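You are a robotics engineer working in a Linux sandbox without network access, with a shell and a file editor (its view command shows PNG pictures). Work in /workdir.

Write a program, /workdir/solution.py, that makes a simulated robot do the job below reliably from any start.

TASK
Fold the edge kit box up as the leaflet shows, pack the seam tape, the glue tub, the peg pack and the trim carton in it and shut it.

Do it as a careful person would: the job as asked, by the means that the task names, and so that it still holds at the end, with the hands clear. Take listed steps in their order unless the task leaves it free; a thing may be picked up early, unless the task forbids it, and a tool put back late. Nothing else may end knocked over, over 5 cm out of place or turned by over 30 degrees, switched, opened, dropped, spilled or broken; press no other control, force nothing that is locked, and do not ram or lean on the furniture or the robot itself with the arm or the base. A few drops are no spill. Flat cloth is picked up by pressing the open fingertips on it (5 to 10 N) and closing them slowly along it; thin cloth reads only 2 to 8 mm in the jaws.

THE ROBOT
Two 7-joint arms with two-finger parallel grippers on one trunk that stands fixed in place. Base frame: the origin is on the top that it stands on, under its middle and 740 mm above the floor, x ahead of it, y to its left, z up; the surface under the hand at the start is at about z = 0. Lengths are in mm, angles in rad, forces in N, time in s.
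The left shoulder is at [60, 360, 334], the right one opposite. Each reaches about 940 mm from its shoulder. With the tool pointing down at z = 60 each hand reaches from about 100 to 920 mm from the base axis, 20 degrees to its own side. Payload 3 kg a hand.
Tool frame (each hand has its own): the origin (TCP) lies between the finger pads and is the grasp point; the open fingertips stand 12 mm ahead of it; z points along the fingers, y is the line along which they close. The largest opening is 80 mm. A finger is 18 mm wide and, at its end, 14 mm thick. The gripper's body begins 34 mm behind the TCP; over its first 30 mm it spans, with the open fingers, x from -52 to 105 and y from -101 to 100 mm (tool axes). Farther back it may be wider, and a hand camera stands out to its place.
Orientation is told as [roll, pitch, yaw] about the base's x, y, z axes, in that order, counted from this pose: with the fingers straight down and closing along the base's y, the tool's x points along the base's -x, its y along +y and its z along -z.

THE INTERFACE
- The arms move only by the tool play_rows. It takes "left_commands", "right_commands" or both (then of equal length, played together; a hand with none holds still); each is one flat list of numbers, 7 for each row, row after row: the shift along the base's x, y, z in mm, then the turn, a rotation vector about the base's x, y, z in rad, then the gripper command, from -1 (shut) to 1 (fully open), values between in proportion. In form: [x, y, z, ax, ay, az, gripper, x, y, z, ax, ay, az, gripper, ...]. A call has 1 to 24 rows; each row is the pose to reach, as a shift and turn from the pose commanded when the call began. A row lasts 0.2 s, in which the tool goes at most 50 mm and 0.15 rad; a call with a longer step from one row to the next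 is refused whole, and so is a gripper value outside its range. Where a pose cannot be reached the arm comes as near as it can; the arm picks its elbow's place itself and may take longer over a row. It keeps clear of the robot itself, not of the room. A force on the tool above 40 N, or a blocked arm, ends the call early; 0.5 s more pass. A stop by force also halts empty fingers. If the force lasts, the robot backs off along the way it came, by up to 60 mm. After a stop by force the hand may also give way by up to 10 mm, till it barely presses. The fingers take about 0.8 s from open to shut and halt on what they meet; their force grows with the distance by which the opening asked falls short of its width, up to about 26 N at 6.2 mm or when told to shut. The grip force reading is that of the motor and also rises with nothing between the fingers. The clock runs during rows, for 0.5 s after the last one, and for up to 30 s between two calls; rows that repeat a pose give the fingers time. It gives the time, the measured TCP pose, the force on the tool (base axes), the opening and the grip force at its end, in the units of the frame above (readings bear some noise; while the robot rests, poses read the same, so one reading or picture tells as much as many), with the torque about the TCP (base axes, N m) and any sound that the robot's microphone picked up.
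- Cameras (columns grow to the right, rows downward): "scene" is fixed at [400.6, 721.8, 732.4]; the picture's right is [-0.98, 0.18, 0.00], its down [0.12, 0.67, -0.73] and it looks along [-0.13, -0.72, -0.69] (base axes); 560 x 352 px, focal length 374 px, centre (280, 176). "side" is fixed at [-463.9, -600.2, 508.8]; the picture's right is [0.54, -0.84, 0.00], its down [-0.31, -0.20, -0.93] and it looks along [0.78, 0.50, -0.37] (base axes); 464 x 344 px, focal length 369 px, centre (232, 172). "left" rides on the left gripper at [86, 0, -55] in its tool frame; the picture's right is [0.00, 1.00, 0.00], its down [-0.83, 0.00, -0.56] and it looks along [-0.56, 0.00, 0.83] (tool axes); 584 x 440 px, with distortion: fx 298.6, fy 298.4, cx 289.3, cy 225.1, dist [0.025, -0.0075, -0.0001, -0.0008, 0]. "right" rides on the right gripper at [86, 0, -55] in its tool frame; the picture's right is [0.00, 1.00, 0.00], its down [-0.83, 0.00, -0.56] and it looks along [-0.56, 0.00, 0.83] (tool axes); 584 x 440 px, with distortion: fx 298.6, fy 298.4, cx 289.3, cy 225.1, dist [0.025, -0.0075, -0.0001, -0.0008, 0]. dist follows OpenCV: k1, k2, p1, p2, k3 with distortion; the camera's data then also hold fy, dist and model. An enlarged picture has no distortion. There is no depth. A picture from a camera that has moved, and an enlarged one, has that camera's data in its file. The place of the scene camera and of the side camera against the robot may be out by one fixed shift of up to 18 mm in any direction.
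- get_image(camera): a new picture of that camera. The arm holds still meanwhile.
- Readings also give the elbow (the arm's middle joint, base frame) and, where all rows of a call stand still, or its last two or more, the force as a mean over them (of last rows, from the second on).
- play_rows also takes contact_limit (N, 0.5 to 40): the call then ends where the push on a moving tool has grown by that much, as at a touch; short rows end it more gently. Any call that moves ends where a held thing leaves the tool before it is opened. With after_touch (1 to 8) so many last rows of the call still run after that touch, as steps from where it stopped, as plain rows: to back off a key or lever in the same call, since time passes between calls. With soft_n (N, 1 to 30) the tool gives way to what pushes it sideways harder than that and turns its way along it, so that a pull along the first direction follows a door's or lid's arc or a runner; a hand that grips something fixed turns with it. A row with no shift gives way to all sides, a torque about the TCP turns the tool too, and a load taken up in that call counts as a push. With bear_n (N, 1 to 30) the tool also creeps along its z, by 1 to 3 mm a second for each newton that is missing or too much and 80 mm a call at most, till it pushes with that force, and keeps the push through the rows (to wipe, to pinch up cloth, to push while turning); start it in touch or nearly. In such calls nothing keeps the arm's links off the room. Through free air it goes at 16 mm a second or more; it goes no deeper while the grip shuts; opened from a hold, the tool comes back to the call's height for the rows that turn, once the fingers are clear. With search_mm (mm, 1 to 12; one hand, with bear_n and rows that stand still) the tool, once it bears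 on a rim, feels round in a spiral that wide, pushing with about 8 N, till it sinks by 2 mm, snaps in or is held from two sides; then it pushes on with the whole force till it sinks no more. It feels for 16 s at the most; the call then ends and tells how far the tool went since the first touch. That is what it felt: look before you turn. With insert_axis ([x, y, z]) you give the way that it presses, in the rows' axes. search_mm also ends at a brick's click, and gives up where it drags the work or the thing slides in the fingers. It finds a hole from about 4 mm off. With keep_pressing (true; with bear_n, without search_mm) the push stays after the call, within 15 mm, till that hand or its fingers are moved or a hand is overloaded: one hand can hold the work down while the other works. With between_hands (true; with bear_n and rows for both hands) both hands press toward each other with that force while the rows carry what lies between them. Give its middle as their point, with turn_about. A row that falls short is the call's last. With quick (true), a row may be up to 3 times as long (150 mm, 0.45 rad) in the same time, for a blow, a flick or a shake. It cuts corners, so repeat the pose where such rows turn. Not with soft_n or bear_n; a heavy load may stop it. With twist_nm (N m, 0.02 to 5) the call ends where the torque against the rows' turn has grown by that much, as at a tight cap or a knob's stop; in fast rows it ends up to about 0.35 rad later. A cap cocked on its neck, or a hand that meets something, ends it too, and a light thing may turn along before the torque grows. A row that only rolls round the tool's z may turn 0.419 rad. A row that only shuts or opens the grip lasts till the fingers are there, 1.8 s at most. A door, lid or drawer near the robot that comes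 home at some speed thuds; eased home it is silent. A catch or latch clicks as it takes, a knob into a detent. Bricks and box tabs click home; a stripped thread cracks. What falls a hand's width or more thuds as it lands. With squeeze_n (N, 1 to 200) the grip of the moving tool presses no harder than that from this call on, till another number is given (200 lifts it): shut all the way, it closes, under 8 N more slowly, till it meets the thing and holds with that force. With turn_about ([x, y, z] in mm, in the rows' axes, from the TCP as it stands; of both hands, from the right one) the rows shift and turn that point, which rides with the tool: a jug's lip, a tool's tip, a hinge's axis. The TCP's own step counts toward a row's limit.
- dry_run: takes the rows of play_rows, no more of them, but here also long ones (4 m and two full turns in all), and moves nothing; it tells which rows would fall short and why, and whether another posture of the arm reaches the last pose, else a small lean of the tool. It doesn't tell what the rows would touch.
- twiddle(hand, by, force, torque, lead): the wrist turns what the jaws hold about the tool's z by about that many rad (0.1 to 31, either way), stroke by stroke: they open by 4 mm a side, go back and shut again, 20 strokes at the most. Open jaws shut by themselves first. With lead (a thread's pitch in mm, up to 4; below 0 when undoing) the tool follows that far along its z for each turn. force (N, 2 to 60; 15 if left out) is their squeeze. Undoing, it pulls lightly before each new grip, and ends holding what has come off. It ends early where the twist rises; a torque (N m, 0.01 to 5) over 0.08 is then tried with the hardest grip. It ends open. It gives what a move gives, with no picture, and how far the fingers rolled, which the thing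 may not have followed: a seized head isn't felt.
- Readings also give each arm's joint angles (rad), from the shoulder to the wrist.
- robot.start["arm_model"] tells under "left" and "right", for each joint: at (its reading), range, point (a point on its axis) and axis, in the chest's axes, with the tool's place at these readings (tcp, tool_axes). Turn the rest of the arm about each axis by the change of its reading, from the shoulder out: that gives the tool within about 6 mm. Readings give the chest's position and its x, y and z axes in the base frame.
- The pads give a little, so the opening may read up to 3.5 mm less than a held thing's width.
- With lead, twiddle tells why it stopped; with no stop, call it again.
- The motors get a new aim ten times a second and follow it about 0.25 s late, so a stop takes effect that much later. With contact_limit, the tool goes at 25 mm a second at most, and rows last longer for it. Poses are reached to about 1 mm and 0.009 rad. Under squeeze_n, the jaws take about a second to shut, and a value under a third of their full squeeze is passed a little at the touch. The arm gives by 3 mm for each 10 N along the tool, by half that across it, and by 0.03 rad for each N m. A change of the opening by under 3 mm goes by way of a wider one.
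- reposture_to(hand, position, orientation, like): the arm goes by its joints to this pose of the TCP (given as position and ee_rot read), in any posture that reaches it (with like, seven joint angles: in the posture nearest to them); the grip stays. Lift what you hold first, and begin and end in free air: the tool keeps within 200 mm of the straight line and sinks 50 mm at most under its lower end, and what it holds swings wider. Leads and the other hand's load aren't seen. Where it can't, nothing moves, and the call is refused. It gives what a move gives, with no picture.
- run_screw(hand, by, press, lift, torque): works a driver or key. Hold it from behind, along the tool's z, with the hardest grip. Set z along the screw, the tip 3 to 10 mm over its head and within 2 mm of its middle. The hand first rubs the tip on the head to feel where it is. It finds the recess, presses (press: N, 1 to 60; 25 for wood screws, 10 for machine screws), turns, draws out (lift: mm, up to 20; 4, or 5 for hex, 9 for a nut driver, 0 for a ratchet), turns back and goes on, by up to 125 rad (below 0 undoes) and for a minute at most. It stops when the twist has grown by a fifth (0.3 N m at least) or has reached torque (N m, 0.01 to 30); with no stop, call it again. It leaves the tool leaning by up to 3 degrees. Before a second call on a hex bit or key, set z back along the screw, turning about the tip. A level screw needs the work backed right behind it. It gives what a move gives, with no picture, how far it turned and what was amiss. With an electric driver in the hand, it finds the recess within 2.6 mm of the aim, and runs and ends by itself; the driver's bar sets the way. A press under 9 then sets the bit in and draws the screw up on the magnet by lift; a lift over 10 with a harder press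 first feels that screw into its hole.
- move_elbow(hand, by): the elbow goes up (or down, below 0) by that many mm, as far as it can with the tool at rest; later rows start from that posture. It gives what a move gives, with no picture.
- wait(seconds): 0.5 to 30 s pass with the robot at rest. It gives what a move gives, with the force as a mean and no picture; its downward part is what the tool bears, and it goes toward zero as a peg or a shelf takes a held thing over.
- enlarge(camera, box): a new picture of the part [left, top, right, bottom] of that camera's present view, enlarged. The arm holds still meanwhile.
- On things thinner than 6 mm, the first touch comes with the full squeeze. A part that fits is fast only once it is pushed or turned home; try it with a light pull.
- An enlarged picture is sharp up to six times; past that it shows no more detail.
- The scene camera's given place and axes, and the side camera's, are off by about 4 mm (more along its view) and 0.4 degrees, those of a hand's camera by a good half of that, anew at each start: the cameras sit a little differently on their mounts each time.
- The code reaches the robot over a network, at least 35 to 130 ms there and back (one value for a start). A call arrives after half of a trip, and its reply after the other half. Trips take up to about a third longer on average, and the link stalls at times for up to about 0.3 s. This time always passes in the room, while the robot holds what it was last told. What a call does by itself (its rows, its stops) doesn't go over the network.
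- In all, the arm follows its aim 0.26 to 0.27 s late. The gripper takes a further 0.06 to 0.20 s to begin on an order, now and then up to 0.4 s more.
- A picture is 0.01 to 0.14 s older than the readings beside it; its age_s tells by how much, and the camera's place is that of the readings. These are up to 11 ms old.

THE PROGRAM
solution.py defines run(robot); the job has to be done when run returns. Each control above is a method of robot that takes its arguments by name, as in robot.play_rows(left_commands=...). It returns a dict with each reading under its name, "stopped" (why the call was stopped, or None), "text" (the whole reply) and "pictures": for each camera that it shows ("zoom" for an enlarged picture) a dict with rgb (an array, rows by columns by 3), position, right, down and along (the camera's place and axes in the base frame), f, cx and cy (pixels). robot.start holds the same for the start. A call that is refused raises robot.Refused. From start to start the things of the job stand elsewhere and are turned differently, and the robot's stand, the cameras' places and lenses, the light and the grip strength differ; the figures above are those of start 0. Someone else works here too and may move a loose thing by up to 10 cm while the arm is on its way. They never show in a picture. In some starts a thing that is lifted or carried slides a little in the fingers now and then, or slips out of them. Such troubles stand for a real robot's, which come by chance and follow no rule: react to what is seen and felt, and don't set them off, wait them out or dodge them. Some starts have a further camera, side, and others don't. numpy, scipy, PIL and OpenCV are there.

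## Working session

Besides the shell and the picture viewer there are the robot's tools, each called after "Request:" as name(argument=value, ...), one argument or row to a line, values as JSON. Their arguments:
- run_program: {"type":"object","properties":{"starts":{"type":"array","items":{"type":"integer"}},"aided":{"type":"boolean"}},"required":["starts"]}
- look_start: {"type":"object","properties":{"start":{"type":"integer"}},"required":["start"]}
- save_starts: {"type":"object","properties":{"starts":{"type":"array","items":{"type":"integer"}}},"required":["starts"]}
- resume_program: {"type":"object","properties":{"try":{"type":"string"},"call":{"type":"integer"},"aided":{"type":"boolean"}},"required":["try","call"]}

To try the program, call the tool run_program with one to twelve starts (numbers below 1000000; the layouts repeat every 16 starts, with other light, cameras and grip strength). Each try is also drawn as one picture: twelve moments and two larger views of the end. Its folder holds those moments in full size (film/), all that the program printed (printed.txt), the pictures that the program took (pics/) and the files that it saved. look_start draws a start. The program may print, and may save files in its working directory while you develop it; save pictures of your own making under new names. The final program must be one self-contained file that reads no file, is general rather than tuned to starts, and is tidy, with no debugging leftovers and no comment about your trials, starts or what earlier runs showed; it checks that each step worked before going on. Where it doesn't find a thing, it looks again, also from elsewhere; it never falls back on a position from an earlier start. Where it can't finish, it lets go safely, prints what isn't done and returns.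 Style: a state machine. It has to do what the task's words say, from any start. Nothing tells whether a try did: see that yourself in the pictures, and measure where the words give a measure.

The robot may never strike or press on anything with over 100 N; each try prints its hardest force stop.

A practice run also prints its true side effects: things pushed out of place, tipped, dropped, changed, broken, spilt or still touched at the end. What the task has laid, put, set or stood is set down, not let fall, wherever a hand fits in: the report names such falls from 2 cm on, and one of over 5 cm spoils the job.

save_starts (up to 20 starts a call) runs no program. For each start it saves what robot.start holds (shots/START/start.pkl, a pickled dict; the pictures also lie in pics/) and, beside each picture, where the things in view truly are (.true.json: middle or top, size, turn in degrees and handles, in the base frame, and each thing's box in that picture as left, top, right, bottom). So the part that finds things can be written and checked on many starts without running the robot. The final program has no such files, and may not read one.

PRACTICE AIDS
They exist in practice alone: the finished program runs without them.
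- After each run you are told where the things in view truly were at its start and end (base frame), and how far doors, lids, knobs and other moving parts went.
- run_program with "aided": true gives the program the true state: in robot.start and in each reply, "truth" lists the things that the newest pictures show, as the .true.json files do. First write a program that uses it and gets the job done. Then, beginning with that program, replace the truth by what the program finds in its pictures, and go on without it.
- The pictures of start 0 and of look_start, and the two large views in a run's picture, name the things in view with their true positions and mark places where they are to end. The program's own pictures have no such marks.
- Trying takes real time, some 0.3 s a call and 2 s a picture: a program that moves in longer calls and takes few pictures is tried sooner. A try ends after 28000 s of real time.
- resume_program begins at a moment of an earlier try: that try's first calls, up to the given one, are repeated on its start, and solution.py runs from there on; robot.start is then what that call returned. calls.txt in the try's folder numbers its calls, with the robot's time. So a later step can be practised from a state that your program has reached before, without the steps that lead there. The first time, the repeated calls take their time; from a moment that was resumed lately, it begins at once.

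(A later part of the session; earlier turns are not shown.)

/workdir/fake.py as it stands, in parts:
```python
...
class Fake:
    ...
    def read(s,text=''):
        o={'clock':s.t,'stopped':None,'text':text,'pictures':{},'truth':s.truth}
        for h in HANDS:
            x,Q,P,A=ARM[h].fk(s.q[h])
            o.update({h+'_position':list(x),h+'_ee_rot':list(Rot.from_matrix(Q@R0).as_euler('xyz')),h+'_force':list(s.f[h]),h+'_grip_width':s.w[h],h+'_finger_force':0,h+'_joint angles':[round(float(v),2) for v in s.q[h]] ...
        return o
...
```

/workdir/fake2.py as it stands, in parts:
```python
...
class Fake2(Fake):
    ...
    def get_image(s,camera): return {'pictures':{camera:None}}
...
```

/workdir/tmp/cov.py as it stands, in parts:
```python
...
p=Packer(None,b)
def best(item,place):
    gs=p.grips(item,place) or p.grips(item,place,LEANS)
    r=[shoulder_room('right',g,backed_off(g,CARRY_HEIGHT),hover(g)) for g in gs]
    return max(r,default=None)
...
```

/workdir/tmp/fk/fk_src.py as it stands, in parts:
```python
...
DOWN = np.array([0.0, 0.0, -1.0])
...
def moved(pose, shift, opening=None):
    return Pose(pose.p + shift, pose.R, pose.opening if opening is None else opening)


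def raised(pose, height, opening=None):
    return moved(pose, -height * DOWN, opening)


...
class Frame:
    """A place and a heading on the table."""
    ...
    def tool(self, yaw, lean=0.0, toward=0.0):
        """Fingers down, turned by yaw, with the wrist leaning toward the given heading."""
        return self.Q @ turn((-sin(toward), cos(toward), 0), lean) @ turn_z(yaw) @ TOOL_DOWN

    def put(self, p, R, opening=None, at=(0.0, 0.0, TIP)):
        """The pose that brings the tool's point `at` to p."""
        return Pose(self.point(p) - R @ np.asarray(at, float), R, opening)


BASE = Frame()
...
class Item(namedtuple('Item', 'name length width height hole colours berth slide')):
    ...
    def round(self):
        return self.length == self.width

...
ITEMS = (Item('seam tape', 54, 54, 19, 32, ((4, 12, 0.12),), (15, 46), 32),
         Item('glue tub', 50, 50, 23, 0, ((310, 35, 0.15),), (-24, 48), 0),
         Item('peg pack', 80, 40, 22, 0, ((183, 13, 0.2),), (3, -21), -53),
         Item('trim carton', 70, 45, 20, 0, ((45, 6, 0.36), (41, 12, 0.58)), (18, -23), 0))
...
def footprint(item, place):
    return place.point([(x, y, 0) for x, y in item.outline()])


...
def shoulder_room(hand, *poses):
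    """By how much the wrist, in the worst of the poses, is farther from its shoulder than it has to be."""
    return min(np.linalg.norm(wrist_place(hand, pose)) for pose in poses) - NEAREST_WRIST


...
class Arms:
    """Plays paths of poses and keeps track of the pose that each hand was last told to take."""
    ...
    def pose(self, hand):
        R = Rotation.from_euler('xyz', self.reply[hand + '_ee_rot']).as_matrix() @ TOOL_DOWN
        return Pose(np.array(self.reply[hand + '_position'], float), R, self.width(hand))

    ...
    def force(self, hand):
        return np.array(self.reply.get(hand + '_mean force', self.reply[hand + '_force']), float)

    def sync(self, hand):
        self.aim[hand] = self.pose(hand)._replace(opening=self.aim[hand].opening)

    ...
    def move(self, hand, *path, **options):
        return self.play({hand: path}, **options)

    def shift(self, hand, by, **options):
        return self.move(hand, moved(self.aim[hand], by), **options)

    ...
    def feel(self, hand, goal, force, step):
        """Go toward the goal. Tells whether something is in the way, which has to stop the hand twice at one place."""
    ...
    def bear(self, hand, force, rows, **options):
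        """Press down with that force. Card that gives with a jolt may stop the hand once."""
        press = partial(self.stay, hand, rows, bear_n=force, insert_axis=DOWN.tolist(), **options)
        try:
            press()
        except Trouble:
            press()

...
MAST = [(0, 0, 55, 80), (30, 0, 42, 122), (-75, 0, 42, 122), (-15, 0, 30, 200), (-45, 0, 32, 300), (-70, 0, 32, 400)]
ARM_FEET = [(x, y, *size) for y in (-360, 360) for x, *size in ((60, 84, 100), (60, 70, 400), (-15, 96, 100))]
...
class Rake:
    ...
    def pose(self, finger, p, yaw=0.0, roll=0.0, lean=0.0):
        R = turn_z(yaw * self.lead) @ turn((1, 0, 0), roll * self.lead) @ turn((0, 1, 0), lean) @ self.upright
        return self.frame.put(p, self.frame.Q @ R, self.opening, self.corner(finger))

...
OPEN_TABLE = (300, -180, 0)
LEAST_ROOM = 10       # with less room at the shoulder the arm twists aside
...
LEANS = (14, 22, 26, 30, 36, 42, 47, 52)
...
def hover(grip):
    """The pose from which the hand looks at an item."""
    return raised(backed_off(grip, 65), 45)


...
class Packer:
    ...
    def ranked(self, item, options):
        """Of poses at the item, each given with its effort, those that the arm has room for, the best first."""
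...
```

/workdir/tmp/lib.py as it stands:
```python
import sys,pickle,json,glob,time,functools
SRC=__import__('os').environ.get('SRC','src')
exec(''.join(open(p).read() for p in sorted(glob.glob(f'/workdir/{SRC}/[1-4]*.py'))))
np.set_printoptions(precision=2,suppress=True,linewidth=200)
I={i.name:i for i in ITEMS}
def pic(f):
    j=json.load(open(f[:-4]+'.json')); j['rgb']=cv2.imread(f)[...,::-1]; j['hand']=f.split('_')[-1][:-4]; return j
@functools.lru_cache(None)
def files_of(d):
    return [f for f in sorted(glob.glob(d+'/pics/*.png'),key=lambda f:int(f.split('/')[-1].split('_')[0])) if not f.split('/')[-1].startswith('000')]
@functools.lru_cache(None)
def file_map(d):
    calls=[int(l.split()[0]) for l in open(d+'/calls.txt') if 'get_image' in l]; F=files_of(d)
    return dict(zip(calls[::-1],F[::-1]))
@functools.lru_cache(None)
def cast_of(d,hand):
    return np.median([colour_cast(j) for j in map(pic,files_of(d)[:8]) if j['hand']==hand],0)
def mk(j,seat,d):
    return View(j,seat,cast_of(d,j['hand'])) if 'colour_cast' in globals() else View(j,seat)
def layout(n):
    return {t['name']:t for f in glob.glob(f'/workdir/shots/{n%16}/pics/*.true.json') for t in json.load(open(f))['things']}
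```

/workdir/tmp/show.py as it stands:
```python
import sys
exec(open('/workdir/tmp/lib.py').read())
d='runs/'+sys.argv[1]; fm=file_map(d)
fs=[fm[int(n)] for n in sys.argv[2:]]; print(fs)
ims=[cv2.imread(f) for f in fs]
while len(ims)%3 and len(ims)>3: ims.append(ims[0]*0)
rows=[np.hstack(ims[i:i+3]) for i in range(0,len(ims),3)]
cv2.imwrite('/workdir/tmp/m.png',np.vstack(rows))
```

View /workdir/runs/080_start1011/film.png

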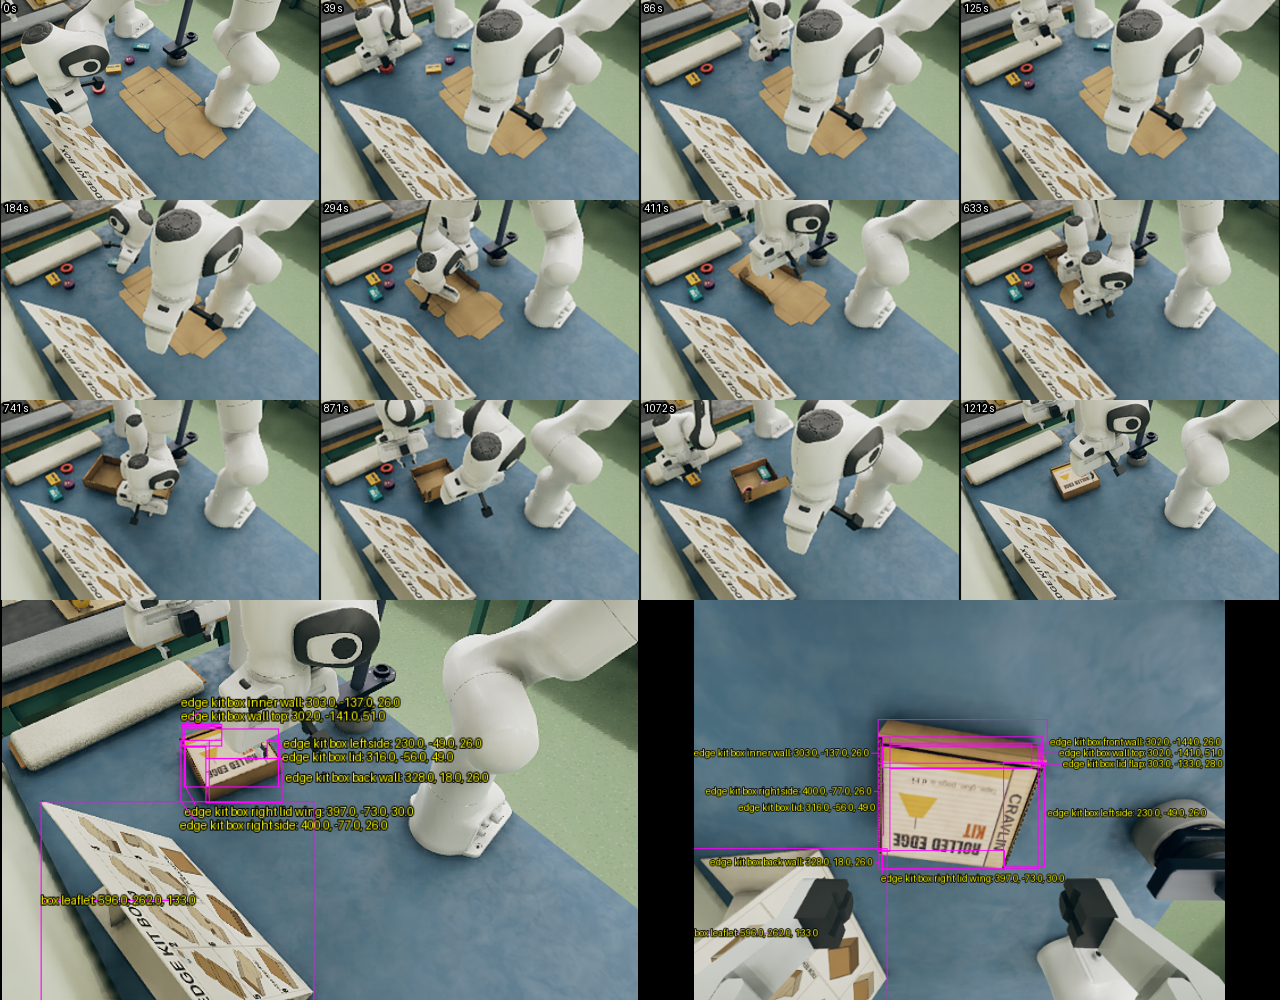

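View /workdir/tmp/leaf.png

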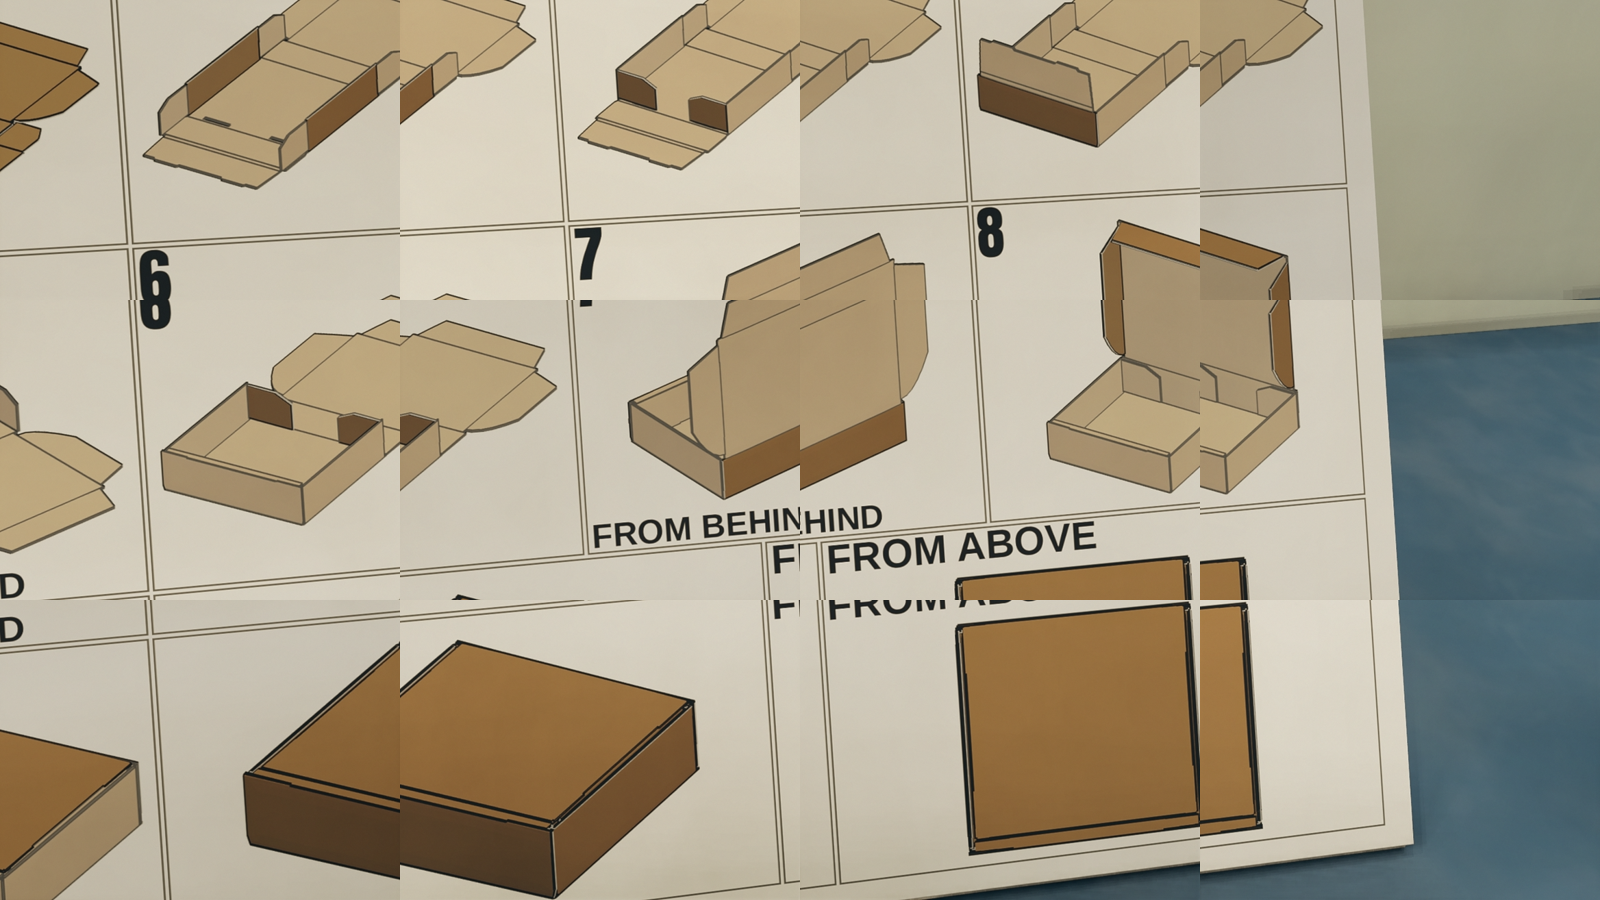

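```bash
cd /workdir; sed -n '75,100p' runs/080_start1011/calls.txt | tr '\n' ';'; ls -S pics 2>/dev/null | head -3; find . -iname '*leaf*' | head
```

```text
75 125.2 s play_rows;76 125.4 s dry_run;77 128.8 s play_rows;78 128.8 s get_image;79 131.4 s play_rows;80 132.8 s play_rows;81 133.7 s play_rows;82 134.9 s play_rows;83 136.4 s play_rows;84 138.4 s play_rows;85 140.2 s play_rows;86 143.4 s play_rows;87 144.5 s reposture_to;88 146.5 s play_rows;89 150.5 s play_rows;90 150.6 s get_image;91 150.7 s get_image;92 153.3 s play_rows;93 153.3 s get_image;94 153.4 s get_image;95 158.0 s play_rows;96 158.1 s get_image;97 158.2 s get_image;98 162.4 s play_rows;99 163.3 s reposture_to;100 164.4 s reposture_to;./tmp/leaf.png
```

```bash
cd /workdir; cat > solution.py <<'E'
def run(robot):
    print(robot.start['text'][:1500])
    for c in ('scene', 'right'):
        robot.get_image(camera=c)
E
python3 tmp/show.py 080_start1011 78 90 91
```

```text
['runs/080_start1011/pics/098_right.png', 'runs/080_start1011/pics/113_left.png', 'runs/080_start1011/pics/114_right.png']
```

Request:
resume_program(
  try="080_start1011",
  call=81,
  aided=true,
)

```text
start 1011: the program ran to its end; ended at 134 s after 2 calls; force stops 0; side effects: kb pegs is still touched; picture: runs/081_start1011/film.png
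truly, at the start (base frame, mm): edge kit box middle [210.0, 135.0, 2.0], turned 2.0 degrees; seam tape middle [400.0, -66.0, 10.0], turned -66.0 degrees; edge kit box inside top [210.0, 136.0, 3.0], turned 2.0 degrees; glue tub middle [193.0, -132.0, 12.0], turned -114.0 degrees; peg pack middle [88.0, -177.0, 11.0], turned -46.0 degrees; trim carton middle [286.0, -130.0, 10.0], turned 150.0 degrees; box leaflet middle [596.0, 262.0, 133.0], turned -84.0 degrees; fabric bolt middle [464.0, -380.0, 20.0], turned -89.0 degrees; edge kit box right side middle [321.0, 139.0, 2.0], turned to 0.0 degrees (shut 90.0, open 0.0); edge kit box right back ear middle [318.0, 244.0, 2.0], turned to 0.0 degrees (shut 90.0, open 0.0); edge kit box right front ear middle [325.0, 31.0, 2.0], turned to -0.0 degrees (shut 90.0, open 0.0); edge kit box right lid wing middle [304.0, 349.0, 2.0], turned to 0.0 degrees (shut 90.0, open 0.0); edge kit box back wall middle [207.0, 241.0, 2.0], turned to -0.0 degrees (shut 90.0, open 0.0); edge kit box front wall middle [214.0, 29.0, 2.0], turned to -0.0 degrees (shut 90.0, open 0.0)
truly, at the end (base frame, mm): edge kit box middle [210.0, 135.0, 2.0], turned 2.0 degrees; seam tape middle [460.0, -270.0, 10.0], turned -66.0 degrees; edge kit box inside top [210.0, 136.0, 3.0], turned 2.0 degrees; glue tub middle [496.0, -170.0, 12.0], turned -114.0 degrees; peg pack middle [87.0, -177.0, 11.0], turned -46.0 degrees; trim carton middle [540.0, -242.0, 10.0], turned 91.0 degrees; edge kit box inner wall middle [216.0, -27.0, 2.0], turned to 0.0 degrees (shut 90.0, open 0.0); edge kit box left front ear middle [103.0, 24.0, 2.0], turned to -0.0 degrees (shut 90.0, open 0.0); edge kit box wall top middle [215.0, 1.0, 2.0], turned to -0.0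 degrees (shut 90.0, open 0.0); edge kit box front wall middle [214.0, 29.0, 2.0], turned to -0.0 degrees (shut 90.0, open 0.0); edge kit box left side middle [99.0, 131.0, 2.0], turned to 0.0 degrees (shut 90.0, open 0.0); edge kit box right front ear middle [325.0, 31.0, 2.0], turned to -0.0 degrees (shut 90.0, open 0.0); edge kit box right lid wing middle [304.0, 349.0, 2.0], turned to 0.0 degrees (shut 90.0, open 0.0); box leaflet middle [596.0, 262.0, 133.0], turned -84.0 degrees; edge kit box lid flap middle [200.0, 438.0, 2.0], turned to 0.0 degrees (shut 90.0, open 0.0); edge kit box right back ear middle [318.0, 244.0, 2.0], turned to 0.0 degrees (shut 90.0, open 0.0)
truly, parts that move: edge kit box right side turns from 90 (shut) to 0 (open) degrees: 0 at the start, 0 to 0 on the way, 0 at the end; edge kit box right back ear turns from 90 (shut) to 0 (open) degrees: 0 at the start, 0 to 0 on the way, 0 at the end; edge kit box right front ear turns from 90 (shut) to 0 (open) degrees: -0 at the start, -0 to -0 on the way, -0 at the end; edge kit box right lid wing turns from 90 (shut) to 0 (open) degrees: 0 at the start, 0 to 0 on the way, 0 at the end; edge kit box back wall turns from 90 (shut) to 0 (open) degrees: -0 at the start, -0 to -0 on the way, -0 at the end; edge kit box front wall turns from 90 (shut) to 0 (open) degrees: -0 at the start, -0 to -0 on the way, -0 at the end; edge kit box wall top turns from 90 (shut) to 0 (open) degrees: -0 at the start, -0 to -0 on the way, -0 at the end; edge kit box inner wall turns from 90 (shut) to 0 (open) degrees: 0 at the start, 0 to 0 on the way, 0 at the end
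clock: 133.7
left_position: [399.9, 429.6, 330.0]
left_ee_rot: [-0.002, 0.0, -1.044]
left_force: [-0.3, 0.1, 0.6]
left_ft_torque: [0.0, -0.03, 0.0]
left_grip_width: 79.9
left_finger_force: 0.1
left_joint angles: [0.187, -0.674, -0.358, 2.667, -0.243, 1.131, -1.035]
left_elbow: [-69.0, 414.2, 630.0]
right_position: [88.6, -173.0, 37.0]
right_ee_rot: [-0.002, 0.519, 1.463]
right_force: [-0.4, -0.1, 0.3]
right_ft_torque: [0.04, -0.02, 0.0]
right_grip_width: 0.0
right_finger_force: 8.4
right_joint angles: [0.494, 0.164, 0.819, 2.983, -0.332, 0.593, 0.201]
right_elbow: [127.3, -255.0, 638.1]
right joints allow a turn about the tool's z of: [1.92, -1.571]
chest position: [-0.1, 0.0, 334.1]
chest axes: [[1.0, 0.0, 0.0], [0.0, 1.0, 0.0], [0.0, 0.0, 1.0]]
stopped in row 2 (right hand): the force on the tool changed by as much as was asked; the commanded pose now lies on the row's line, as far along as the tool got
```

View /workdir/tmp/m.png

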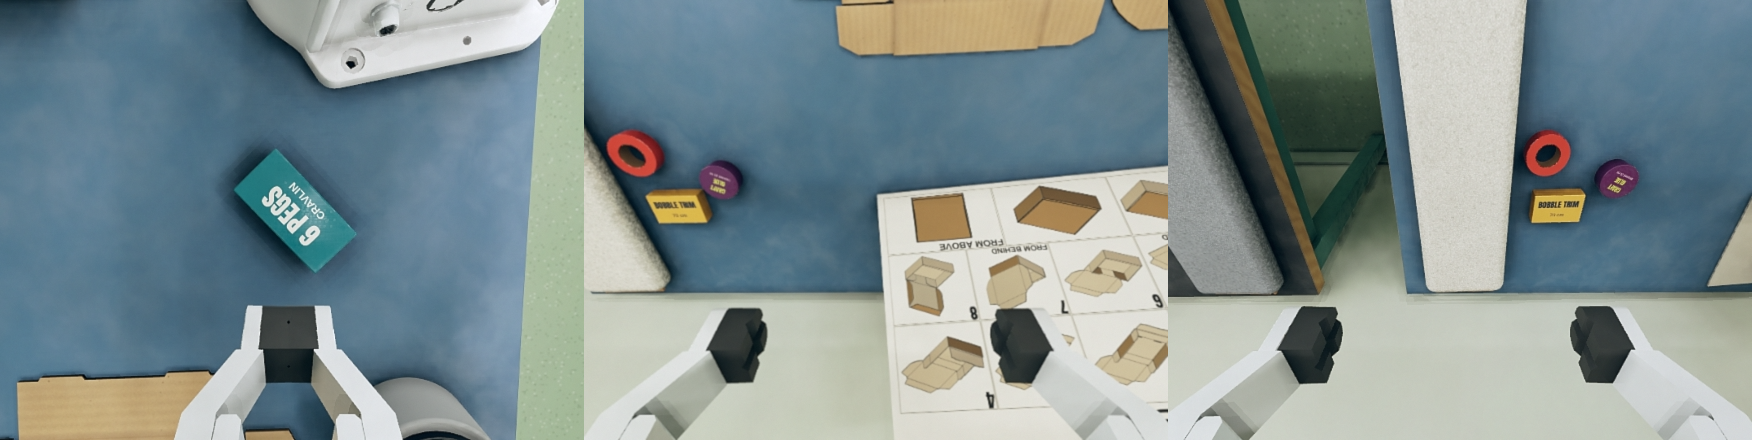

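Request:
resume_program(
  try="080_start1011",
  call=83,
  aided=true,
)

```text
start 1011: the program ran to its end; ended at 137 s after 2 calls; force stops 1, the hardest at 40 N; side effects: none; picture: runs/082_start1011/film.png
truly, at the start (base frame, mm): edge kit box middle [210.0, 135.0, 2.0], turned 2.0 degrees; seam tape middle [400.0, -66.0, 10.0], turned -66.0 degrees; edge kit box inside top [210.0, 136.0, 3.0], turned 2.0 degrees; glue tub middle [193.0, -132.0, 12.0], turned -114.0 degrees; peg pack middle [88.0, -177.0, 11.0], turned -46.0 degrees; trim carton middle [286.0, -130.0, 10.0], turned 150.0 degrees; box leaflet middle [596.0, 262.0, 133.0], turned -84.0 degrees; fabric bolt middle [464.0, -380.0, 20.0], turned -89.0 degrees; edge kit box right side middle [321.0, 139.0, 2.0], turned to 0.0 degrees (shut 90.0, open 0.0); edge kit box right back ear middle [318.0, 244.0, 2.0], turned to 0.0 degrees (shut 90.0, open 0.0); edge kit box right front ear middle [325.0, 31.0, 2.0], turned to -0.0 degrees (shut 90.0, open 0.0); edge kit box right lid wing middle [304.0, 349.0, 2.0], turned to 0.0 degrees (shut 90.0, open 0.0); edge kit box back wall middle [207.0, 241.0, 2.0], turned to -0.0 degrees (shut 90.0, open 0.0); edge kit box front wall middle [214.0, 29.0, 2.0], turned to -0.0 degrees (shut 90.0, open 0.0)
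truly, at the end (base frame, mm): edge kit box middle [210.0, 135.0, 2.0], turned 2.0 degrees; seam tape middle [460.0, -270.0, 10.0], turned -66.0 degrees; edge kit box inside top [210.0, 136.0, 3.0], turned 2.0 degrees; glue tub middle [496.0, -170.0, 12.0], turned -114.0 degrees; peg pack middle [94.0, -177.0, 11.0], turned -46.0 degrees; trim carton middle [540.0, -242.0, 10.0], turned 91.0 degrees; edge kit box inner wall middle [216.0, -27.0, 2.0], turned to 0.0 degrees (shut 90.0, open 0.0); edge kit box left front ear middle [103.0, 24.0, 2.0], turned to -0.0 degrees (shut 90.0, open 0.0); edge kit box wall top middle [215.0, 1.0, 2.0], turned to -0.0 degrees (shut 90.0, open 0.0); edge kit box front wall middle [214.0, 29.0, 2.0], turned to -0.0 degrees (shut 90.0, open 0.0); edge kit box right front ear middle [325.0, 31.0, 2.0], turned to -0.0 degrees (shut 90.0, open 0.0); edge kit box left side middle [99.0, 131.0, 2.0], turned to 0.0 degrees (shut 90.0, open 0.0); edge kit box right lid wing middle [304.0, 349.0, 2.0], turned to 0.0 degrees (shut 90.0, open 0.0); box leaflet middle [596.0, 262.0, 133.0], turned -84.0 degrees; edge kit box right side middle [321.0, 139.0, 2.0], turned to 0.0 degrees (shut 90.0, open 0.0); edge kit box lid flap middle [200.0, 438.0, 2.0], turned to 0.0 degrees (shut 90.0, open 0.0)
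truly, parts that move: edge kit box right side turns from 90 (shut) to 0 (open) degrees: 0 at the start, 0 to 0 on the way, 0 at the end; edge kit box right back ear turns from 90 (shut) to 0 (open) degrees: 0 at the start, 0 to 0 on the way, 0 at the end; edge kit box right front ear turns from 90 (shut) to 0 (open) degrees: -0 at the start, -0 to -0 on the way, -0 at the end; edge kit box right lid wing turns from 90 (shut) to 0 (open) degrees: 0 at the start, 0 to 0 on the way, 0 at the end; edge kit box back wall turns from 90 (shut) to 0 (open) degrees: -0 at the start, -0 to -0 on the way, -0 at the end; edge kit box front wall turns from 90 (shut) to 0 (open) degrees: -0 at the start, -0 to -0 on the way, -0 at the end; edge kit box inner wall turns from 90 (shut) to 0 (open) degrees: 0 at the start, 0 to 0 on the way, 0 at the end; edge kit box left front ear turns from 90 (shut) to 0 (open) degrees: -0 at the start, -0 to -0 on the way, -0 at the end
clock: 136.4
left_position: [399.9, 429.7, 330.1]
left_ee_rot: [-0.002, 0.0, -1.044]
left_force: [-0.3, 0.1, 0.6]
left_ft_torque: [0.0, -0.03, 0.0]
left_grip_width: 79.9
left_finger_force: 0.1
left_joint angles: [0.187, -0.674, -0.358, 2.667, -0.243, 1.131, -1.035]
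left_elbow: [-69.0, 414.2, 630.0]
right_position: [100.6, -173.4, 37.0]
right_ee_rot: [0.003, 0.52, 1.464]
right_force: [-0.7, -0.2, -0.6]
right_ft_torque: [0.04, -0.01, 0.0]
right_grip_width: 0.0
right_finger_force: 0.3
right_joint angles: [0.476, 0.162, 0.789, 2.974, -0.356, 0.602, 0.176]
right_elbow: [130.3, -257.0, 637.1]
right joints allow a turn about the tool's z of: [1.92, -1.745]
chest position: [-0.1, 0.0, 334.1]
chest axes: [[1.0, 0.0, 0.0], [0.0, 1.0, 0.0], [0.0, 0.0, 1.0]]
stops so far: 1, the hardest at 40 N
stopped in row 5 (right hand): the force on the tool passed its limit at 40 N (the readings are from after the stop); the commanded pose is now the measured one
```

```bash
cd /workdir; python3 tmp/gr.py 3 2>&1 | tail -12 | cut -c1-200; for s in 208 214 218 223; do grep -h ' drag:[4-8]' runs/079_start$s/log.txt | cut -c1-190; echo; done
```

```text
3 glue l14 r36 g47; peg  l26 r12 g3; feet -5 come_over:3; feet -2 grasp:2; feet -6 convey:1; feet 3 convey:1;
101 t158 drag:4<draw_out:4   R(83.3,-236.6,28.5) F(0.0,0.7,6.3) w0.0 ql(0.17,-0.67,-0.35,2.67,-0.24,1.13,-1.05) qr(0.45,0.36,0.85,2.92,-0.57,0.93,0.32) |   row 4: the arm would meet the robo
102 t159 drag:4<draw_out:4   R(82.3,-237.4,29.0) w0.0 |   touch
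103 t160 drag:6<draw_out:4   R(82.2,-237.0,28.8) F(1.3,-0.2,4.2) w0.0 |  
104 t164 drag:7<draw_out:4   R(140.1,-222.5,29.1) w0.0 |  
105 t165 drag:8<draw_out:4   R(140.3,-223.6,48.3) w0.0 |  

84 t140 drag:4<draw_out:4   R(81.6,-572.3,26.7) F(-0.7,0.0,0.9) w0.0 |   touch
85 t141 drag:4<draw_out:4   R(81.5,-572.3,26.7) F(-1.0,0.0,0.9) w0.0 |   touch
86 t142 drag:6<draw_out:4   R(80.7,-572.0,26.7) F(-0.7,0.3,3.9) w0.0 |  
87 t146 drag:7<draw_out:4   R(109.1,-521.7,26.5) F(-1.2,-1.9,5.0) w0.0 ql(0.17,-0.67,-0.34,2.67,-0.23,1.12,-1.05) qr(-0.64,0.10,-0.54,3.03,-0.01,0.55,-0.10) |  

107 t169 drag:4<draw_out:4   R(2.1,-223.5,26.2) F(-0.8,-0.4,2.0) w0.0 |   touch
108 t170 drag:4<draw_out:4   R(2.1,-223.3,26.3) w0.0 |   touch
109 t171 drag:6<draw_out:4   R(2.1,-223.3,26.0) F(0.0,-0.5,3.5) w0.0 |  
110 t175 drag:7<draw_out:4   R(61.6,-215.1,26.2) F(0.0,-0.7,1.0) w0.0 |  
111 t176 drag:8<draw_out:4   R(62.1,-215.9,44.8) w0.0 |  

107 t172 drag:4<draw_out:4   R(263.2,-322.7,26.5) F(0.0,0.3,1.0) w0.1 qr(-0.20,0.09,0.35,3.02,-0.17,0.43,0.06) |   touch
108 t173 drag:4<draw_out:4   R(263.0,-323.0,26.5) F(0.7,0.1,1.7) w0.1 qr(-0.20,0.09,0.35,3.02,-0.17,0.43,0.06) |   touch
109 t175 drag:6<draw_out:4   R(263.1,-323.0,26.4) F(-0.7,0.0,3.6) w0.1 qr(-0.20,0.09,0.35,3.02,-0.17,0.43,0.06) |  
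110 t178 drag:7<draw_out:4   R(278.5,-265.2,26.4) F(0.1,-0.1,4.1) w0.1 |  
111 t180 drag:8<draw_out:4   R(278.2,-264.7,46.2) w0.1 |  
```

```bash
cd /workdir; cat src/[1-7]*.py > solution.py; cat >> solution.py <<'E'


def run(robot):
    arms = Arms(robot)
    arms.aim['right'] = arms.aim['right']._replace(opening=0)
    home = arms.aim['right']
    for mode in (4, 8, 'plain', 4, 8, 'plain'):
        out = []
        for k in range(6):
            way = np.array([40.0 * (-1) ** k, 0, 0])
            try:
                arms.sync('right')
                arms.shift('right', -4 * DOWN, step=4)
                arms.feel('right', raised(arms.aim['right'], -10), 2, step=3)
                if mode == 'plain':
                    a = raised(arms.aim['right'], -2)
                    arms.move('right', a, moved(a, way), step=4)
                else:
                    arms.bear('right', mode, 3)
                    arms.shift('right', way, step=4, bear_n=mode, insert_axis=DOWN.tolist())
                out.append(round(arms.force('right')[2], 1))
            except Trouble as t:
                out.append(str(t)[:45])
        r = robot.get_image(camera='right')
        print(mode, [o if isinstance(o, str) else float(o) for o in out], arms.pose('right').p, [(x['centre'], x['yaw']) for x in r.get('truth', []) if x['name'] == 'peg pack'])
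E
```

```text
(no output)
```

Request:
resume_program(
  try="080_start1011",
  call=81,
  aided=true,
)

```text
start 1011: the program ran to its end; ended at 258 s after 118 calls; force stops 16, the hardest at 40 N; side effects: kb pegs is still touched; picture: runs/083_start1011/film.png
truly, at the start (base frame, mm): edge kit box middle [210.0, 135.0, 2.0], turned 2.0 degrees; seam tape middle [400.0, -66.0, 10.0], turned -66.0 degrees; edge kit box inside top [210.0, 136.0, 3.0], turned 2.0 degrees; glue tub middle [193.0, -132.0, 12.0], turned -114.0 degrees; peg pack middle [88.0, -177.0, 11.0], turned -46.0 degrees; trim carton middle [286.0, -130.0, 10.0], turned 150.0 degrees; box leaflet middle [596.0, 262.0, 133.0], turned -84.0 degrees; fabric bolt middle [464.0, -380.0, 20.0], turned -89.0 degrees; edge kit box right side middle [321.0, 139.0, 2.0], turned to 0.0 degrees (shut 90.0, open 0.0); edge kit box right back ear middle [318.0, 244.0, 2.0], turned to 0.0 degrees (shut 90.0, open 0.0); edge kit box right front ear middle [325.0, 31.0, 2.0], turned to -0.0 degrees (shut 90.0, open 0.0); edge kit box right lid wing middle [304.0, 349.0, 2.0], turned to 0.0 degrees (shut 90.0, open 0.0); edge kit box back wall middle [207.0, 241.0, 2.0], turned to -0.0 degrees (shut 90.0, open 0.0); edge kit box front wall middle [214.0, 29.0, 2.0], turned to -0.0 degrees (shut 90.0, open 0.0)
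truly, at the end (base frame, mm): edge kit box middle [210.0, 135.0, 2.0], turned 2.0 degrees; seam tape middle [460.0, -270.0, 10.0], turned -66.0 degrees; edge kit box inside top [210.0, 136.0, 3.0], turned 2.0 degrees; glue tub middle [496.0, -170.0, 12.0], turned -114.0 degrees; peg pack middle [-38.0, -162.0, 11.0], turned -48.0 degrees; trim carton middle [540.0, -242.0, 10.0], turned 91.0 degrees; edge kit box left front ear middle [103.0, 24.0, 2.0], turned to -0.0 degrees (shut 90.0, open 0.0); edge kit box inner wall middle [216.0, -27.0, 2.0], turned to 0.0 degrees (shut 90.0, open 0.0); edge kit box wall top middle [215.0, 1.0, 2.0], turned to -0.0 degrees (shut 90.0, open 0.0); edge kit box front wall middle [214.0, 29.0, 2.0], turned to -0.0 degrees (shut 90.0, open 0.0); edge kit box left side middle [99.0, 131.0, 2.0], turned to 0.0 degrees (shut 90.0, open 0.0); edge kit box right lid wing middle [304.0, 349.0, 2.0], turned to 0.0 degrees (shut 90.0, open 0.0); box leaflet middle [596.0, 262.0, 133.0], turned -84.0 degrees; edge kit box lid flap middle [200.0, 438.0, 2.0], turned to 0.0 degrees (shut 90.0, open 0.0); edge kit box right back ear middle [318.0, 244.0, 2.0], turned to 0.0 degrees (shut 90.0, open 0.0); edge kit box lid middle [203.0, 342.0, 2.0], turned to 0.0 degrees (shut 90.0, open 0.0)
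truly, parts that move: edge kit box right side turns from 90 (shut) to 0 (open) degrees: 0 at the start, 0 to 0 on the way, 0 at the end; edge kit box right back ear turns from 90 (shut) to 0 (open) degrees: 0 at the start, 0 to 0 on the way, 0 at the end; edge kit box right front ear turns from 90 (shut) to 0 (open) degrees: -0 at the start, -0 to -0 on the way, -0 at the end; edge kit box right lid wing turns from 90 (shut) to 0 (open) degrees: 0 at the start, 0 to 0 on the way, 0 at the end; edge kit box back wall turns from 90 (shut) to 0 (open) degrees: -0 at the start, -0 to -0 on the way, -0 at the end; edge kit box front wall turns from 90 (shut) to 0 (open) degrees: -0 at the start, -0 to -0 on the way, -0 at the end; edge kit box inner wall turns from 90 (shut) to 0 (open) degrees: 0 at the start, 0 to 0 on the way, 0 at the end; edge kit box left front ear turns from 90 (shut) to 0 (open) degrees: -0 at the start, -0 to -0 on the way, -0 at the end
4 [1.3, 0.8, 6.8, 'stopped in row 3 (right hand): the force on t', 'stopped in row 4 (right hand): the force on t', 1.6] [  88.5 -173.9   37. ] [([72.0, -172.0, 11.0], -47.0)]
8 ['stopped in row 4 (right hand): the force on t', 6.2, 'stopped in row 3 (right hand): the force on t', 7.3, 'stopped in row 3 (right hand): the force on t', 'stopped in row 3 (right hand): the force on t'] [  19.8 -172.6   37.2] [([3.0, -168.0, 11.0], -47.0)]
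plain ['stopped in row 3 (right hand): the force on t', 'a pose is out of reach', 'stopped in row 3 (right hand): the force on t', 'a pose is out of reach', 'a pose is out of reach', 'stopped in row 4 (right hand): the force on t'] [ -12.9 -172.1   37.3] [([-30.0, -165.0, 11.0], -48.0)]
4 ['stopped in row 3 (right hand): the force on t', 'a pose is out of reach', 'a pose is out of reach', 'stopped in row 3 (right hand): the force on t', 'a pose is out of reach', 'a pose is out of reach'] [ -13.5 -172.4   36.9] [([-32.0, -163.0, 11.0], -48.0)]
8 ['a pose is out of reach', 'a pose is out of reach', 'a pose is out of reach', 'a pose is out of reach', 'stopped in row 3 (right hand): the force on t', 'a pose is out of reach'] [ -16.6 -172.    37.1] [([-37.0, -162.0, 11.0], -48.0)]
plain ['a pose is out of reach', 'stopped in row 3 (right hand): the force on t', 'stopped in row 3 (right hand): the force on t', 'a pose is out of reach', 'a pose is out of reach', 'stopped in row 4 (right hand): the force on t'] [ -15.6 -172.1   37.1] [([-38.0, -162.0, 11.0], -48.0)]
```

```bash
cd /workdir; cat src/[1-7]*.py > solution.py; cat >> solution.py <<'E'


def run(robot):
    arms = Arms(robot)
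    arms.aim['right'] = arms.aim['right']._replace(opening=0)
    R = arms.aim['right'].R
    def where():
        r = robot.get_image(camera='right')
        x = [x for x in r['truth'] if x['name'] == 'peg pack'][0]
        return np.array([*x['centre'][:2], 0.0]), x['yaw']
    arms.shift('right', -20 * DOWN, step=10)
    for off, force, step in ((-14, 4, 4), (-7, 4, 4), (0, 4, 4), (0, 4, 2), (0, 2.5, 2), (-14, 7, 4), (-14, 4, 2)):
        out = []
        for k in range(4):
            c, yaw = where()
            way = np.array([125.0, -177, 0]) - c if k % 2 == 0 else np.array([85.0, -177, 0]) - c
            way = way / np.linalg.norm(way) * 40
            top = BASE.put(c + way / 40 * off - 22 * DOWN, R, 0)
            s = ''
            try:
                arms.move('right', raised(top, 20), raised(top, 12), step=20)
                arms.feel('right', raised(top, -6), 2, step=3)
                arms.bear('right', force, 3)
                arms.shift('right', way, step=step, bear_n=force, insert_axis=DOWN.tolist())
            except Trouble as t:
                s = ' ' + str(t)[11:17]
            f = arms.force('right')[2]
            arms.sync('right'); arms.shift('right', -20 * DOWN, step=10)
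            c2, yaw2 = where()
            out.append(f'{way[0]:.0f}>{np.linalg.norm(c2 - c):.0f}mm/{yaw2 - yaw:.0f}deg F{f:.0f}{s}')
        print(off, force, step, out)
E
```

```text
(no output)
```

Request:
resume_program(
  try="080_start1011",
  call=81,
  aided=true,
)

```text
start 1011: the program crashed; ended at 272 s after 133 calls; force stops 11, the hardest at 40 N; side effects: kb pegs is still touched; picture: runs/084_start1011/film.png
truly, at the start (base frame, mm): edge kit box middle [210.0, 135.0, 2.0], turned 2.0 degrees; seam tape middle [400.0, -66.0, 10.0], turned -66.0 degrees; edge kit box inside top [210.0, 136.0, 3.0], turned 2.0 degrees; glue tub middle [193.0, -132.0, 12.0], turned -114.0 degrees; peg pack middle [88.0, -177.0, 11.0], turned -46.0 degrees; trim carton middle [286.0, -130.0, 10.0], turned 150.0 degrees; box leaflet middle [596.0, 262.0, 133.0], turned -84.0 degrees; fabric bolt middle [464.0, -380.0, 20.0], turned -89.0 degrees; edge kit box right side middle [321.0, 139.0, 2.0], turned to 0.0 degrees (shut 90.0, open 0.0); edge kit box right back ear middle [318.0, 244.0, 2.0], turned to 0.0 degrees (shut 90.0, open 0.0); edge kit box right front ear middle [325.0, 31.0, 2.0], turned to -0.0 degrees (shut 90.0, open 0.0); edge kit box right lid wing middle [304.0, 349.0, 2.0], turned to 0.0 degrees (shut 90.0, open 0.0); edge kit box back wall middle [207.0, 241.0, 2.0], turned to -0.0 degrees (shut 90.0, open 0.0); edge kit box front wall middle [214.0, 29.0, 2.0], turned to -0.0 degrees (shut 90.0, open 0.0)
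truly, at the end (base frame, mm): edge kit box middle [210.0, 135.0, 2.0], turned 2.0 degrees; seam tape middle [460.0, -270.0, 10.0], turned -66.0 degrees; edge kit box inside top [210.0, 136.0, 3.0], turned 2.0 degrees; glue tub middle [496.0, -170.0, 12.0], turned -114.0 degrees; peg pack middle [83.0, -181.0, 11.0], turned -46.0 degrees; trim carton middle [540.0, -242.0, 10.0], turned 91.0 degrees; edge kit box inner wall middle [216.0, -27.0, 2.0], turned to 0.0 degrees (shut 90.0, open 0.0); edge kit box left front ear middle [103.0, 24.0, 2.0], turned to -0.0 degrees (shut 90.0, open 0.0); edge kit box wall top middle [215.0, 1.0, 2.0], turned to -0.0 degrees (shut 90.0, open 0.0); edge kit box front wall middle [214.0, 29.0, 2.0], turned to -0.0 degrees (shut 90.0, open 0.0); edge kit box left side middle [99.0, 131.0, 2.0], turned to 0.0 degrees (shut 90.0, open 0.0); edge kit box right front ear middle [325.0, 31.0, 2.0], turned to -0.0 degrees (shut 90.0, open 0.0); edge kit box right lid wing middle [304.0, 349.0, 2.0], turned to 0.0 degrees (shut 90.0, open 0.0); box leaflet middle [596.0, 262.0, 133.0], turned -84.0 degrees; edge kit box lid flap middle [200.0, 438.0, 2.0], turned to 0.0 degrees (shut 90.0, open 0.0); edge kit box right back ear middle [318.0, 244.0, 2.0], turned to 0.0 degrees (shut 90.0, open 0.0)
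truly, parts that move: edge kit box right side turns from 90 (shut) to 0 (open) degrees: 0 at the start, 0 to 0 on the way, 0 at the end; edge kit box right back ear turns from 90 (shut) to 0 (open) degrees: 0 at the start, 0 to 0 on the way, 0 at the end; edge kit box right front ear turns from 90 (shut) to 0 (open) degrees: -0 at the start, -0 to -0 on the way, -0 at the end; edge kit box right lid wing turns from 90 (shut) to 0 (open) degrees: 0 at the start, 0 to 0 on the way, 0 at the end; edge kit box back wall turns from 90 (shut) to 0 (open) degrees: -0 at the start, -0 to -0 on the way, -0 at the end; edge kit box front wall turns from 90 (shut) to 0 (open) degrees: -0 at the start, -0 to -0 on the way, -0 at the end; edge kit box inner wall turns from 90 (shut) to 0 (open) degrees: 0 at the start, 0 to 0 on the way, 0 at the end; edge kit box left front ear turns from 90 (shut) to 0 (open) degrees: -0 at the start, -0 to -0 on the way, -0 at the end
-14 4 4 ['40>15mm/0deg F1 row 10', '-40>27mm/0deg F1', '40>20mm/-1deg F6', '-40>29mm/1deg F2']
-7 4 4 ['40>27mm/-1deg F2', '-39>29mm/1deg F1', '40>25mm/-1deg F-0', '-40>25mm/1deg F2']
0 4 4 ['40>1mm/0deg F1 row 4 ', '40>6mm/-1deg F0 row 5 ', '40>1mm/0deg F2 row 5 ', '40>1mm/0deg F1 row 4 ']
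0 4 2 ['40>0mm/0deg F1 row 4 ', '40>1mm/0deg F1 row 4 ', '40>0mm/0deg F0 row 4 ', '40>1mm/0deg F0 row 4 ']
Traceback (most recent call last):
  File "solution.py", line 1885, in run
    arms.sync('right'); arms.shift('right', -20 * DOWN, step=10)
                        ~~~~~~~~~~^^^^^^^^^^^^^^^^^^^^^^^^^^^^^^
  File "solution.py", line 637, in shift
    return self.move(hand, moved(self.aim[hand], by), **options)
           ~~~~~~~~~^^^^^^^^^^^^^^^^^^^^^^^^^^^^^^^^^^^^^^^^^^^^
  File "solution.py", line 634, in move
    return self.play({hand: path}, **options)
           ~~~~~~~~~^^^^^^^^^^^^^^^^^^^^^^^^^
  File "solution.py", line 623, in play
    raise OutOfReach('a pose is out of reach')
<run_path>.OutOfReach: a pose is out of reach
```

```bash
cd /workdir; cat tmp/cov.py; cat tmp/gr.py | head -30
```

```text
"""map of the places from which some grip with true room takes the item"""
import sys; sys.path.insert(0,'/workdir')
src=''.join(open(f).read() for f in sorted(__import__('glob').glob('/workdir/src/[1-7]*.py')))
exec(src)
class A: pass
b=Bench.__new__(Bench); b.leaflet=Frame(2000,0,0); b.wall=700; b.places={}
p=Packer(None,b)
def best(item,place):
    gs=p.grips(item,place) or p.grips(item,place,LEANS)
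    r=[shoulder_room('right',g,backed_off(g,CARRY_HEIGHT),hover(g)) for g in gs]
    return max(r,default=None)
xs=range(-60,261,20); ys=range(-20,-341,-20)
for item,yaws in((ITEMS[0],[0]),(ITEMS[2],[0,45,90,135])):
    rows=[[] for y in ys]
    for yaw in yaws:
        for k,y in enumerate(ys):
            s=''
            for x in xs:
                pl=Frame(x,y,yaw); fp=footprint(item,pl)
                if min(np.linalg.norm(fp[:,:2]-c,axis=1).min()-r for *c,r,h in MAST + ARM_FEET if h<150)<8 or min(np.linalg.norm(pl.o[:2]-c)-r for *c,r,h in MAST + ARM_FEET if h<150)<25: s+=' '; continue
                r=best(item,pl); s+='X' if r is None else '.' if r>=18 else 'o' if r>=8 else '-'
            rows[k].append(s)
    print(item.name,yaws,'x from -60 by 20')
    for y,r in zip(ys,rows): print(f'{y:5d}',' | '.join(r))
"""grips chosen while clearing, per layout"""
import sys,os; sys.path.insert(0,'/workdir'); sys.argv=sys.argv[:1]+sys.argv[1:]
G={'__name__':'x'}; exec(open('/workdir/fake2.py').read().split("if __name__")[0].replace("open('fk_src.py','w').write(src)",""),G); globals().update({k:v for k,v in G.items() if k!='__name__'})
G['STOP_AT_']='fold up the left side'
pt=Packer.take
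def take(s,item,grip):
    lean=math.degrees(math.acos(min(1,-grip.R[2,2]))); sp=TABLE.distances(s.others(item))
    if lean>1 or shoulder_room('right',grip,hover(grip))<18: OUT.append(f"{item.name[:4]} l{lean:.0f} r{shoulder_room('right', grip, backed_off(grip, CARRY_HEIGHT), hover(grip)):.0f} g{s.room(grip,sp):.0f};")
    return pt(s,item,grip)
Packer.take=take
pd=Packer.draw_out
def draw_out(s,item,top,way):
    OUT.append(f"DRAG {item.name[:4]} l{math.degrees(math.acos(min(1,-top.R[2,2]))):.0f} y{yaw_of(top.R):.0f} r{shoulder_room('right', top, hover(top)):.0f} g{s.room(top,TABLE.distances(s.others(item))):.0f};")
    return pd(s,item,top,way)
Packer.draw_out=draw_out
for n in map(int,sys.argv[1:]):
    OUT=[]; r=Fake2(n); r.wall=664 if n in(4,8,10) else 712; r.show=0; D_['job']=None; G['run'](r)
    print(n,*OUT,*[f'{k[1]} {v[0]:.0f} {v[2].split("<")[0]};' for k,v in r.marks.items() if k[1] in('twist','reach','feet','item') or v[0]<-8],flush=True)
```

```bash
cd /workdir; cat > tmp/cov2.py <<'E'
exec(open('/workdir/tmp/cov.py').read().split('xs=range')[0])
def drag(item,place,sign):
    way = OPEN_TABLE - place.o; way *= 60/np.linalg.norm(way)
    aside=sign*way/60*(item.width+item.hole)/4
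    tops=[(lean,BASE.put(place.o+aside-item.height*DOWN,BASE.tool(yaw,lean,yaw),0)) for yaw,lean in product(range(0,360,15),LEANS)]
    return any(shoulder_room('right',moved(t,way),hover(moved(t,way)))>LEAST_ROOM for t in p.ranked(item,tops)[:60])
xs=range(-40,201,20); ys=range(-60,-321,-20)
for item,yaws in((ITEMS[0],[0]),(ITEMS[2],[0,45,90,135])):
    rows=[[] for y in ys]
    for yaw in yaws:
        for k,y in enumerate(ys):
            s=''
            for x in xs:
                pl=Frame(x,y,yaw); fp=footprint(item,pl)
                if min(np.linalg.norm(fp[:,:2]-c,axis=1).min()-r for *c,r,h in MAST + ARM_FEET if h<150)<8 or min(np.linalg.norm(pl.o[:2]-c)-r for *c,r,h in MAST + ARM_FEET if h<150)<25: s+=' '; continue
                r=best(item,pl); s+= '.' if r is not None else 't' if drag(item,pl,-1) else 'c' if drag(item,pl,item.round) else 'X'
            rows[k].append(s)
    print(item.name,yaws,'x from -40 by 20')
    for y,r in zip(ys,rows): print(f'{y:5d}',' | '.join(r))
E
time python3 tmp/cov2.py
```

```text
seam tape [0] x from -40 by 20
  -60       .......
  -80      ........
 -100 tXXXc........
 -120 .............
 -140 .............
 -160 .............
 -180 .............
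 -200 .............
 -220 .............
 -240     .........
 -260          ....
 -280           ...
 -300            ..
 -320            ..
peg pack [0, 45, 90, 135] x from -40 by 20
  -60        ...... |       t...... |        ttt... |        t.....
  -80  XXX ........ |      ttt..... |       t...... |       t......
 -100 XXXX......... | .  XXttt..... | X X ......... | XX  Xt.......
 -120 XXXX......... | XXXXXttt..... | .X........... | XXXX.........
 -140 ttc.......... | ttccttt...... | ..c.......... | ttcc.........
 -160 ............. | tttt......... | .t........... | ...tt........
 -180 .tttt........ | ............. | .t........... | .....tt......
 -200 tttttt....... | ............. | ............. | ....tttt.....
 -220 ttttttt...... | .   ......... |     ......... |    ..ttt.....
 -240      tt...... |          .... |          .... |        ttttt.
 -260           ... |           ... |           ... |         tttt.
 -280            .. |            .. |            .. |          ttt.
 -300             . |             . |            .. |           t..
 -320             . |             . |            .. |            ..<string>:356: RuntimeWarning: overflow encountered in multiply

real	0m18.972s
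user	0m19.084s
sys	0m0.032s
```

```bash
cd /workdir; cat src/[1-7]*.py > solution.py; cat >> solution.py <<'E'


def run(robot):
    arms = Arms(robot)
    arms.aim['right'] = arms.aim['right']._replace(opening=0)
    R = arms.aim['right'].R
    def where():
        r = robot.get_image(camera='right')
        x = [x for x in r['truth'] if x['name'] == 'peg pack'][0]
        return np.array([*x['centre'][:2], 0.0]), x['yaw']
    arms.shift('right', -20 * DOWN, step=10)
    for off, force, step in ((-10, 7, 4), (-10, 4, 4), (-10, 7, 2.5), (-10, 10, 4)):
        out = []
        for k in range(6):
            c, yaw = where()
            way = np.array([155.0, -177, 0]) - c if c[0] < 125 else np.array([95.0, -177, 0]) - c
            way = way / np.linalg.norm(way) * 50
            top = BASE.put(c + way / 50 * off - 22 * DOWN, R, 0)
            s = ''
            try:
                arms.move('right', raised(top, 20), raised(top, 12), step=20)
                arms.feel('right', raised(top, -6), 2, step=3)
                arms.bear('right', force, 3)
                arms.shift('right', way, step=step, bear_n=force, insert_axis=DOWN.tolist())
            except Trouble as t:
                s = ' ' + str(t)[11:17]
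            f = arms.force('right')[2]
            with suppress(Trouble):
                arms.sync('right'); arms.shift('right', -20 * DOWN, step=10)
            c2, yaw2 = where()
            out.append(f'{way[0]:.0f}>{np.linalg.norm(c2 - c):.0f}mm/{yaw2 - yaw:.0f}deg F{f:.0f}{s}')
        print(off, force, step, out)
E
```

```text
(no output)
```

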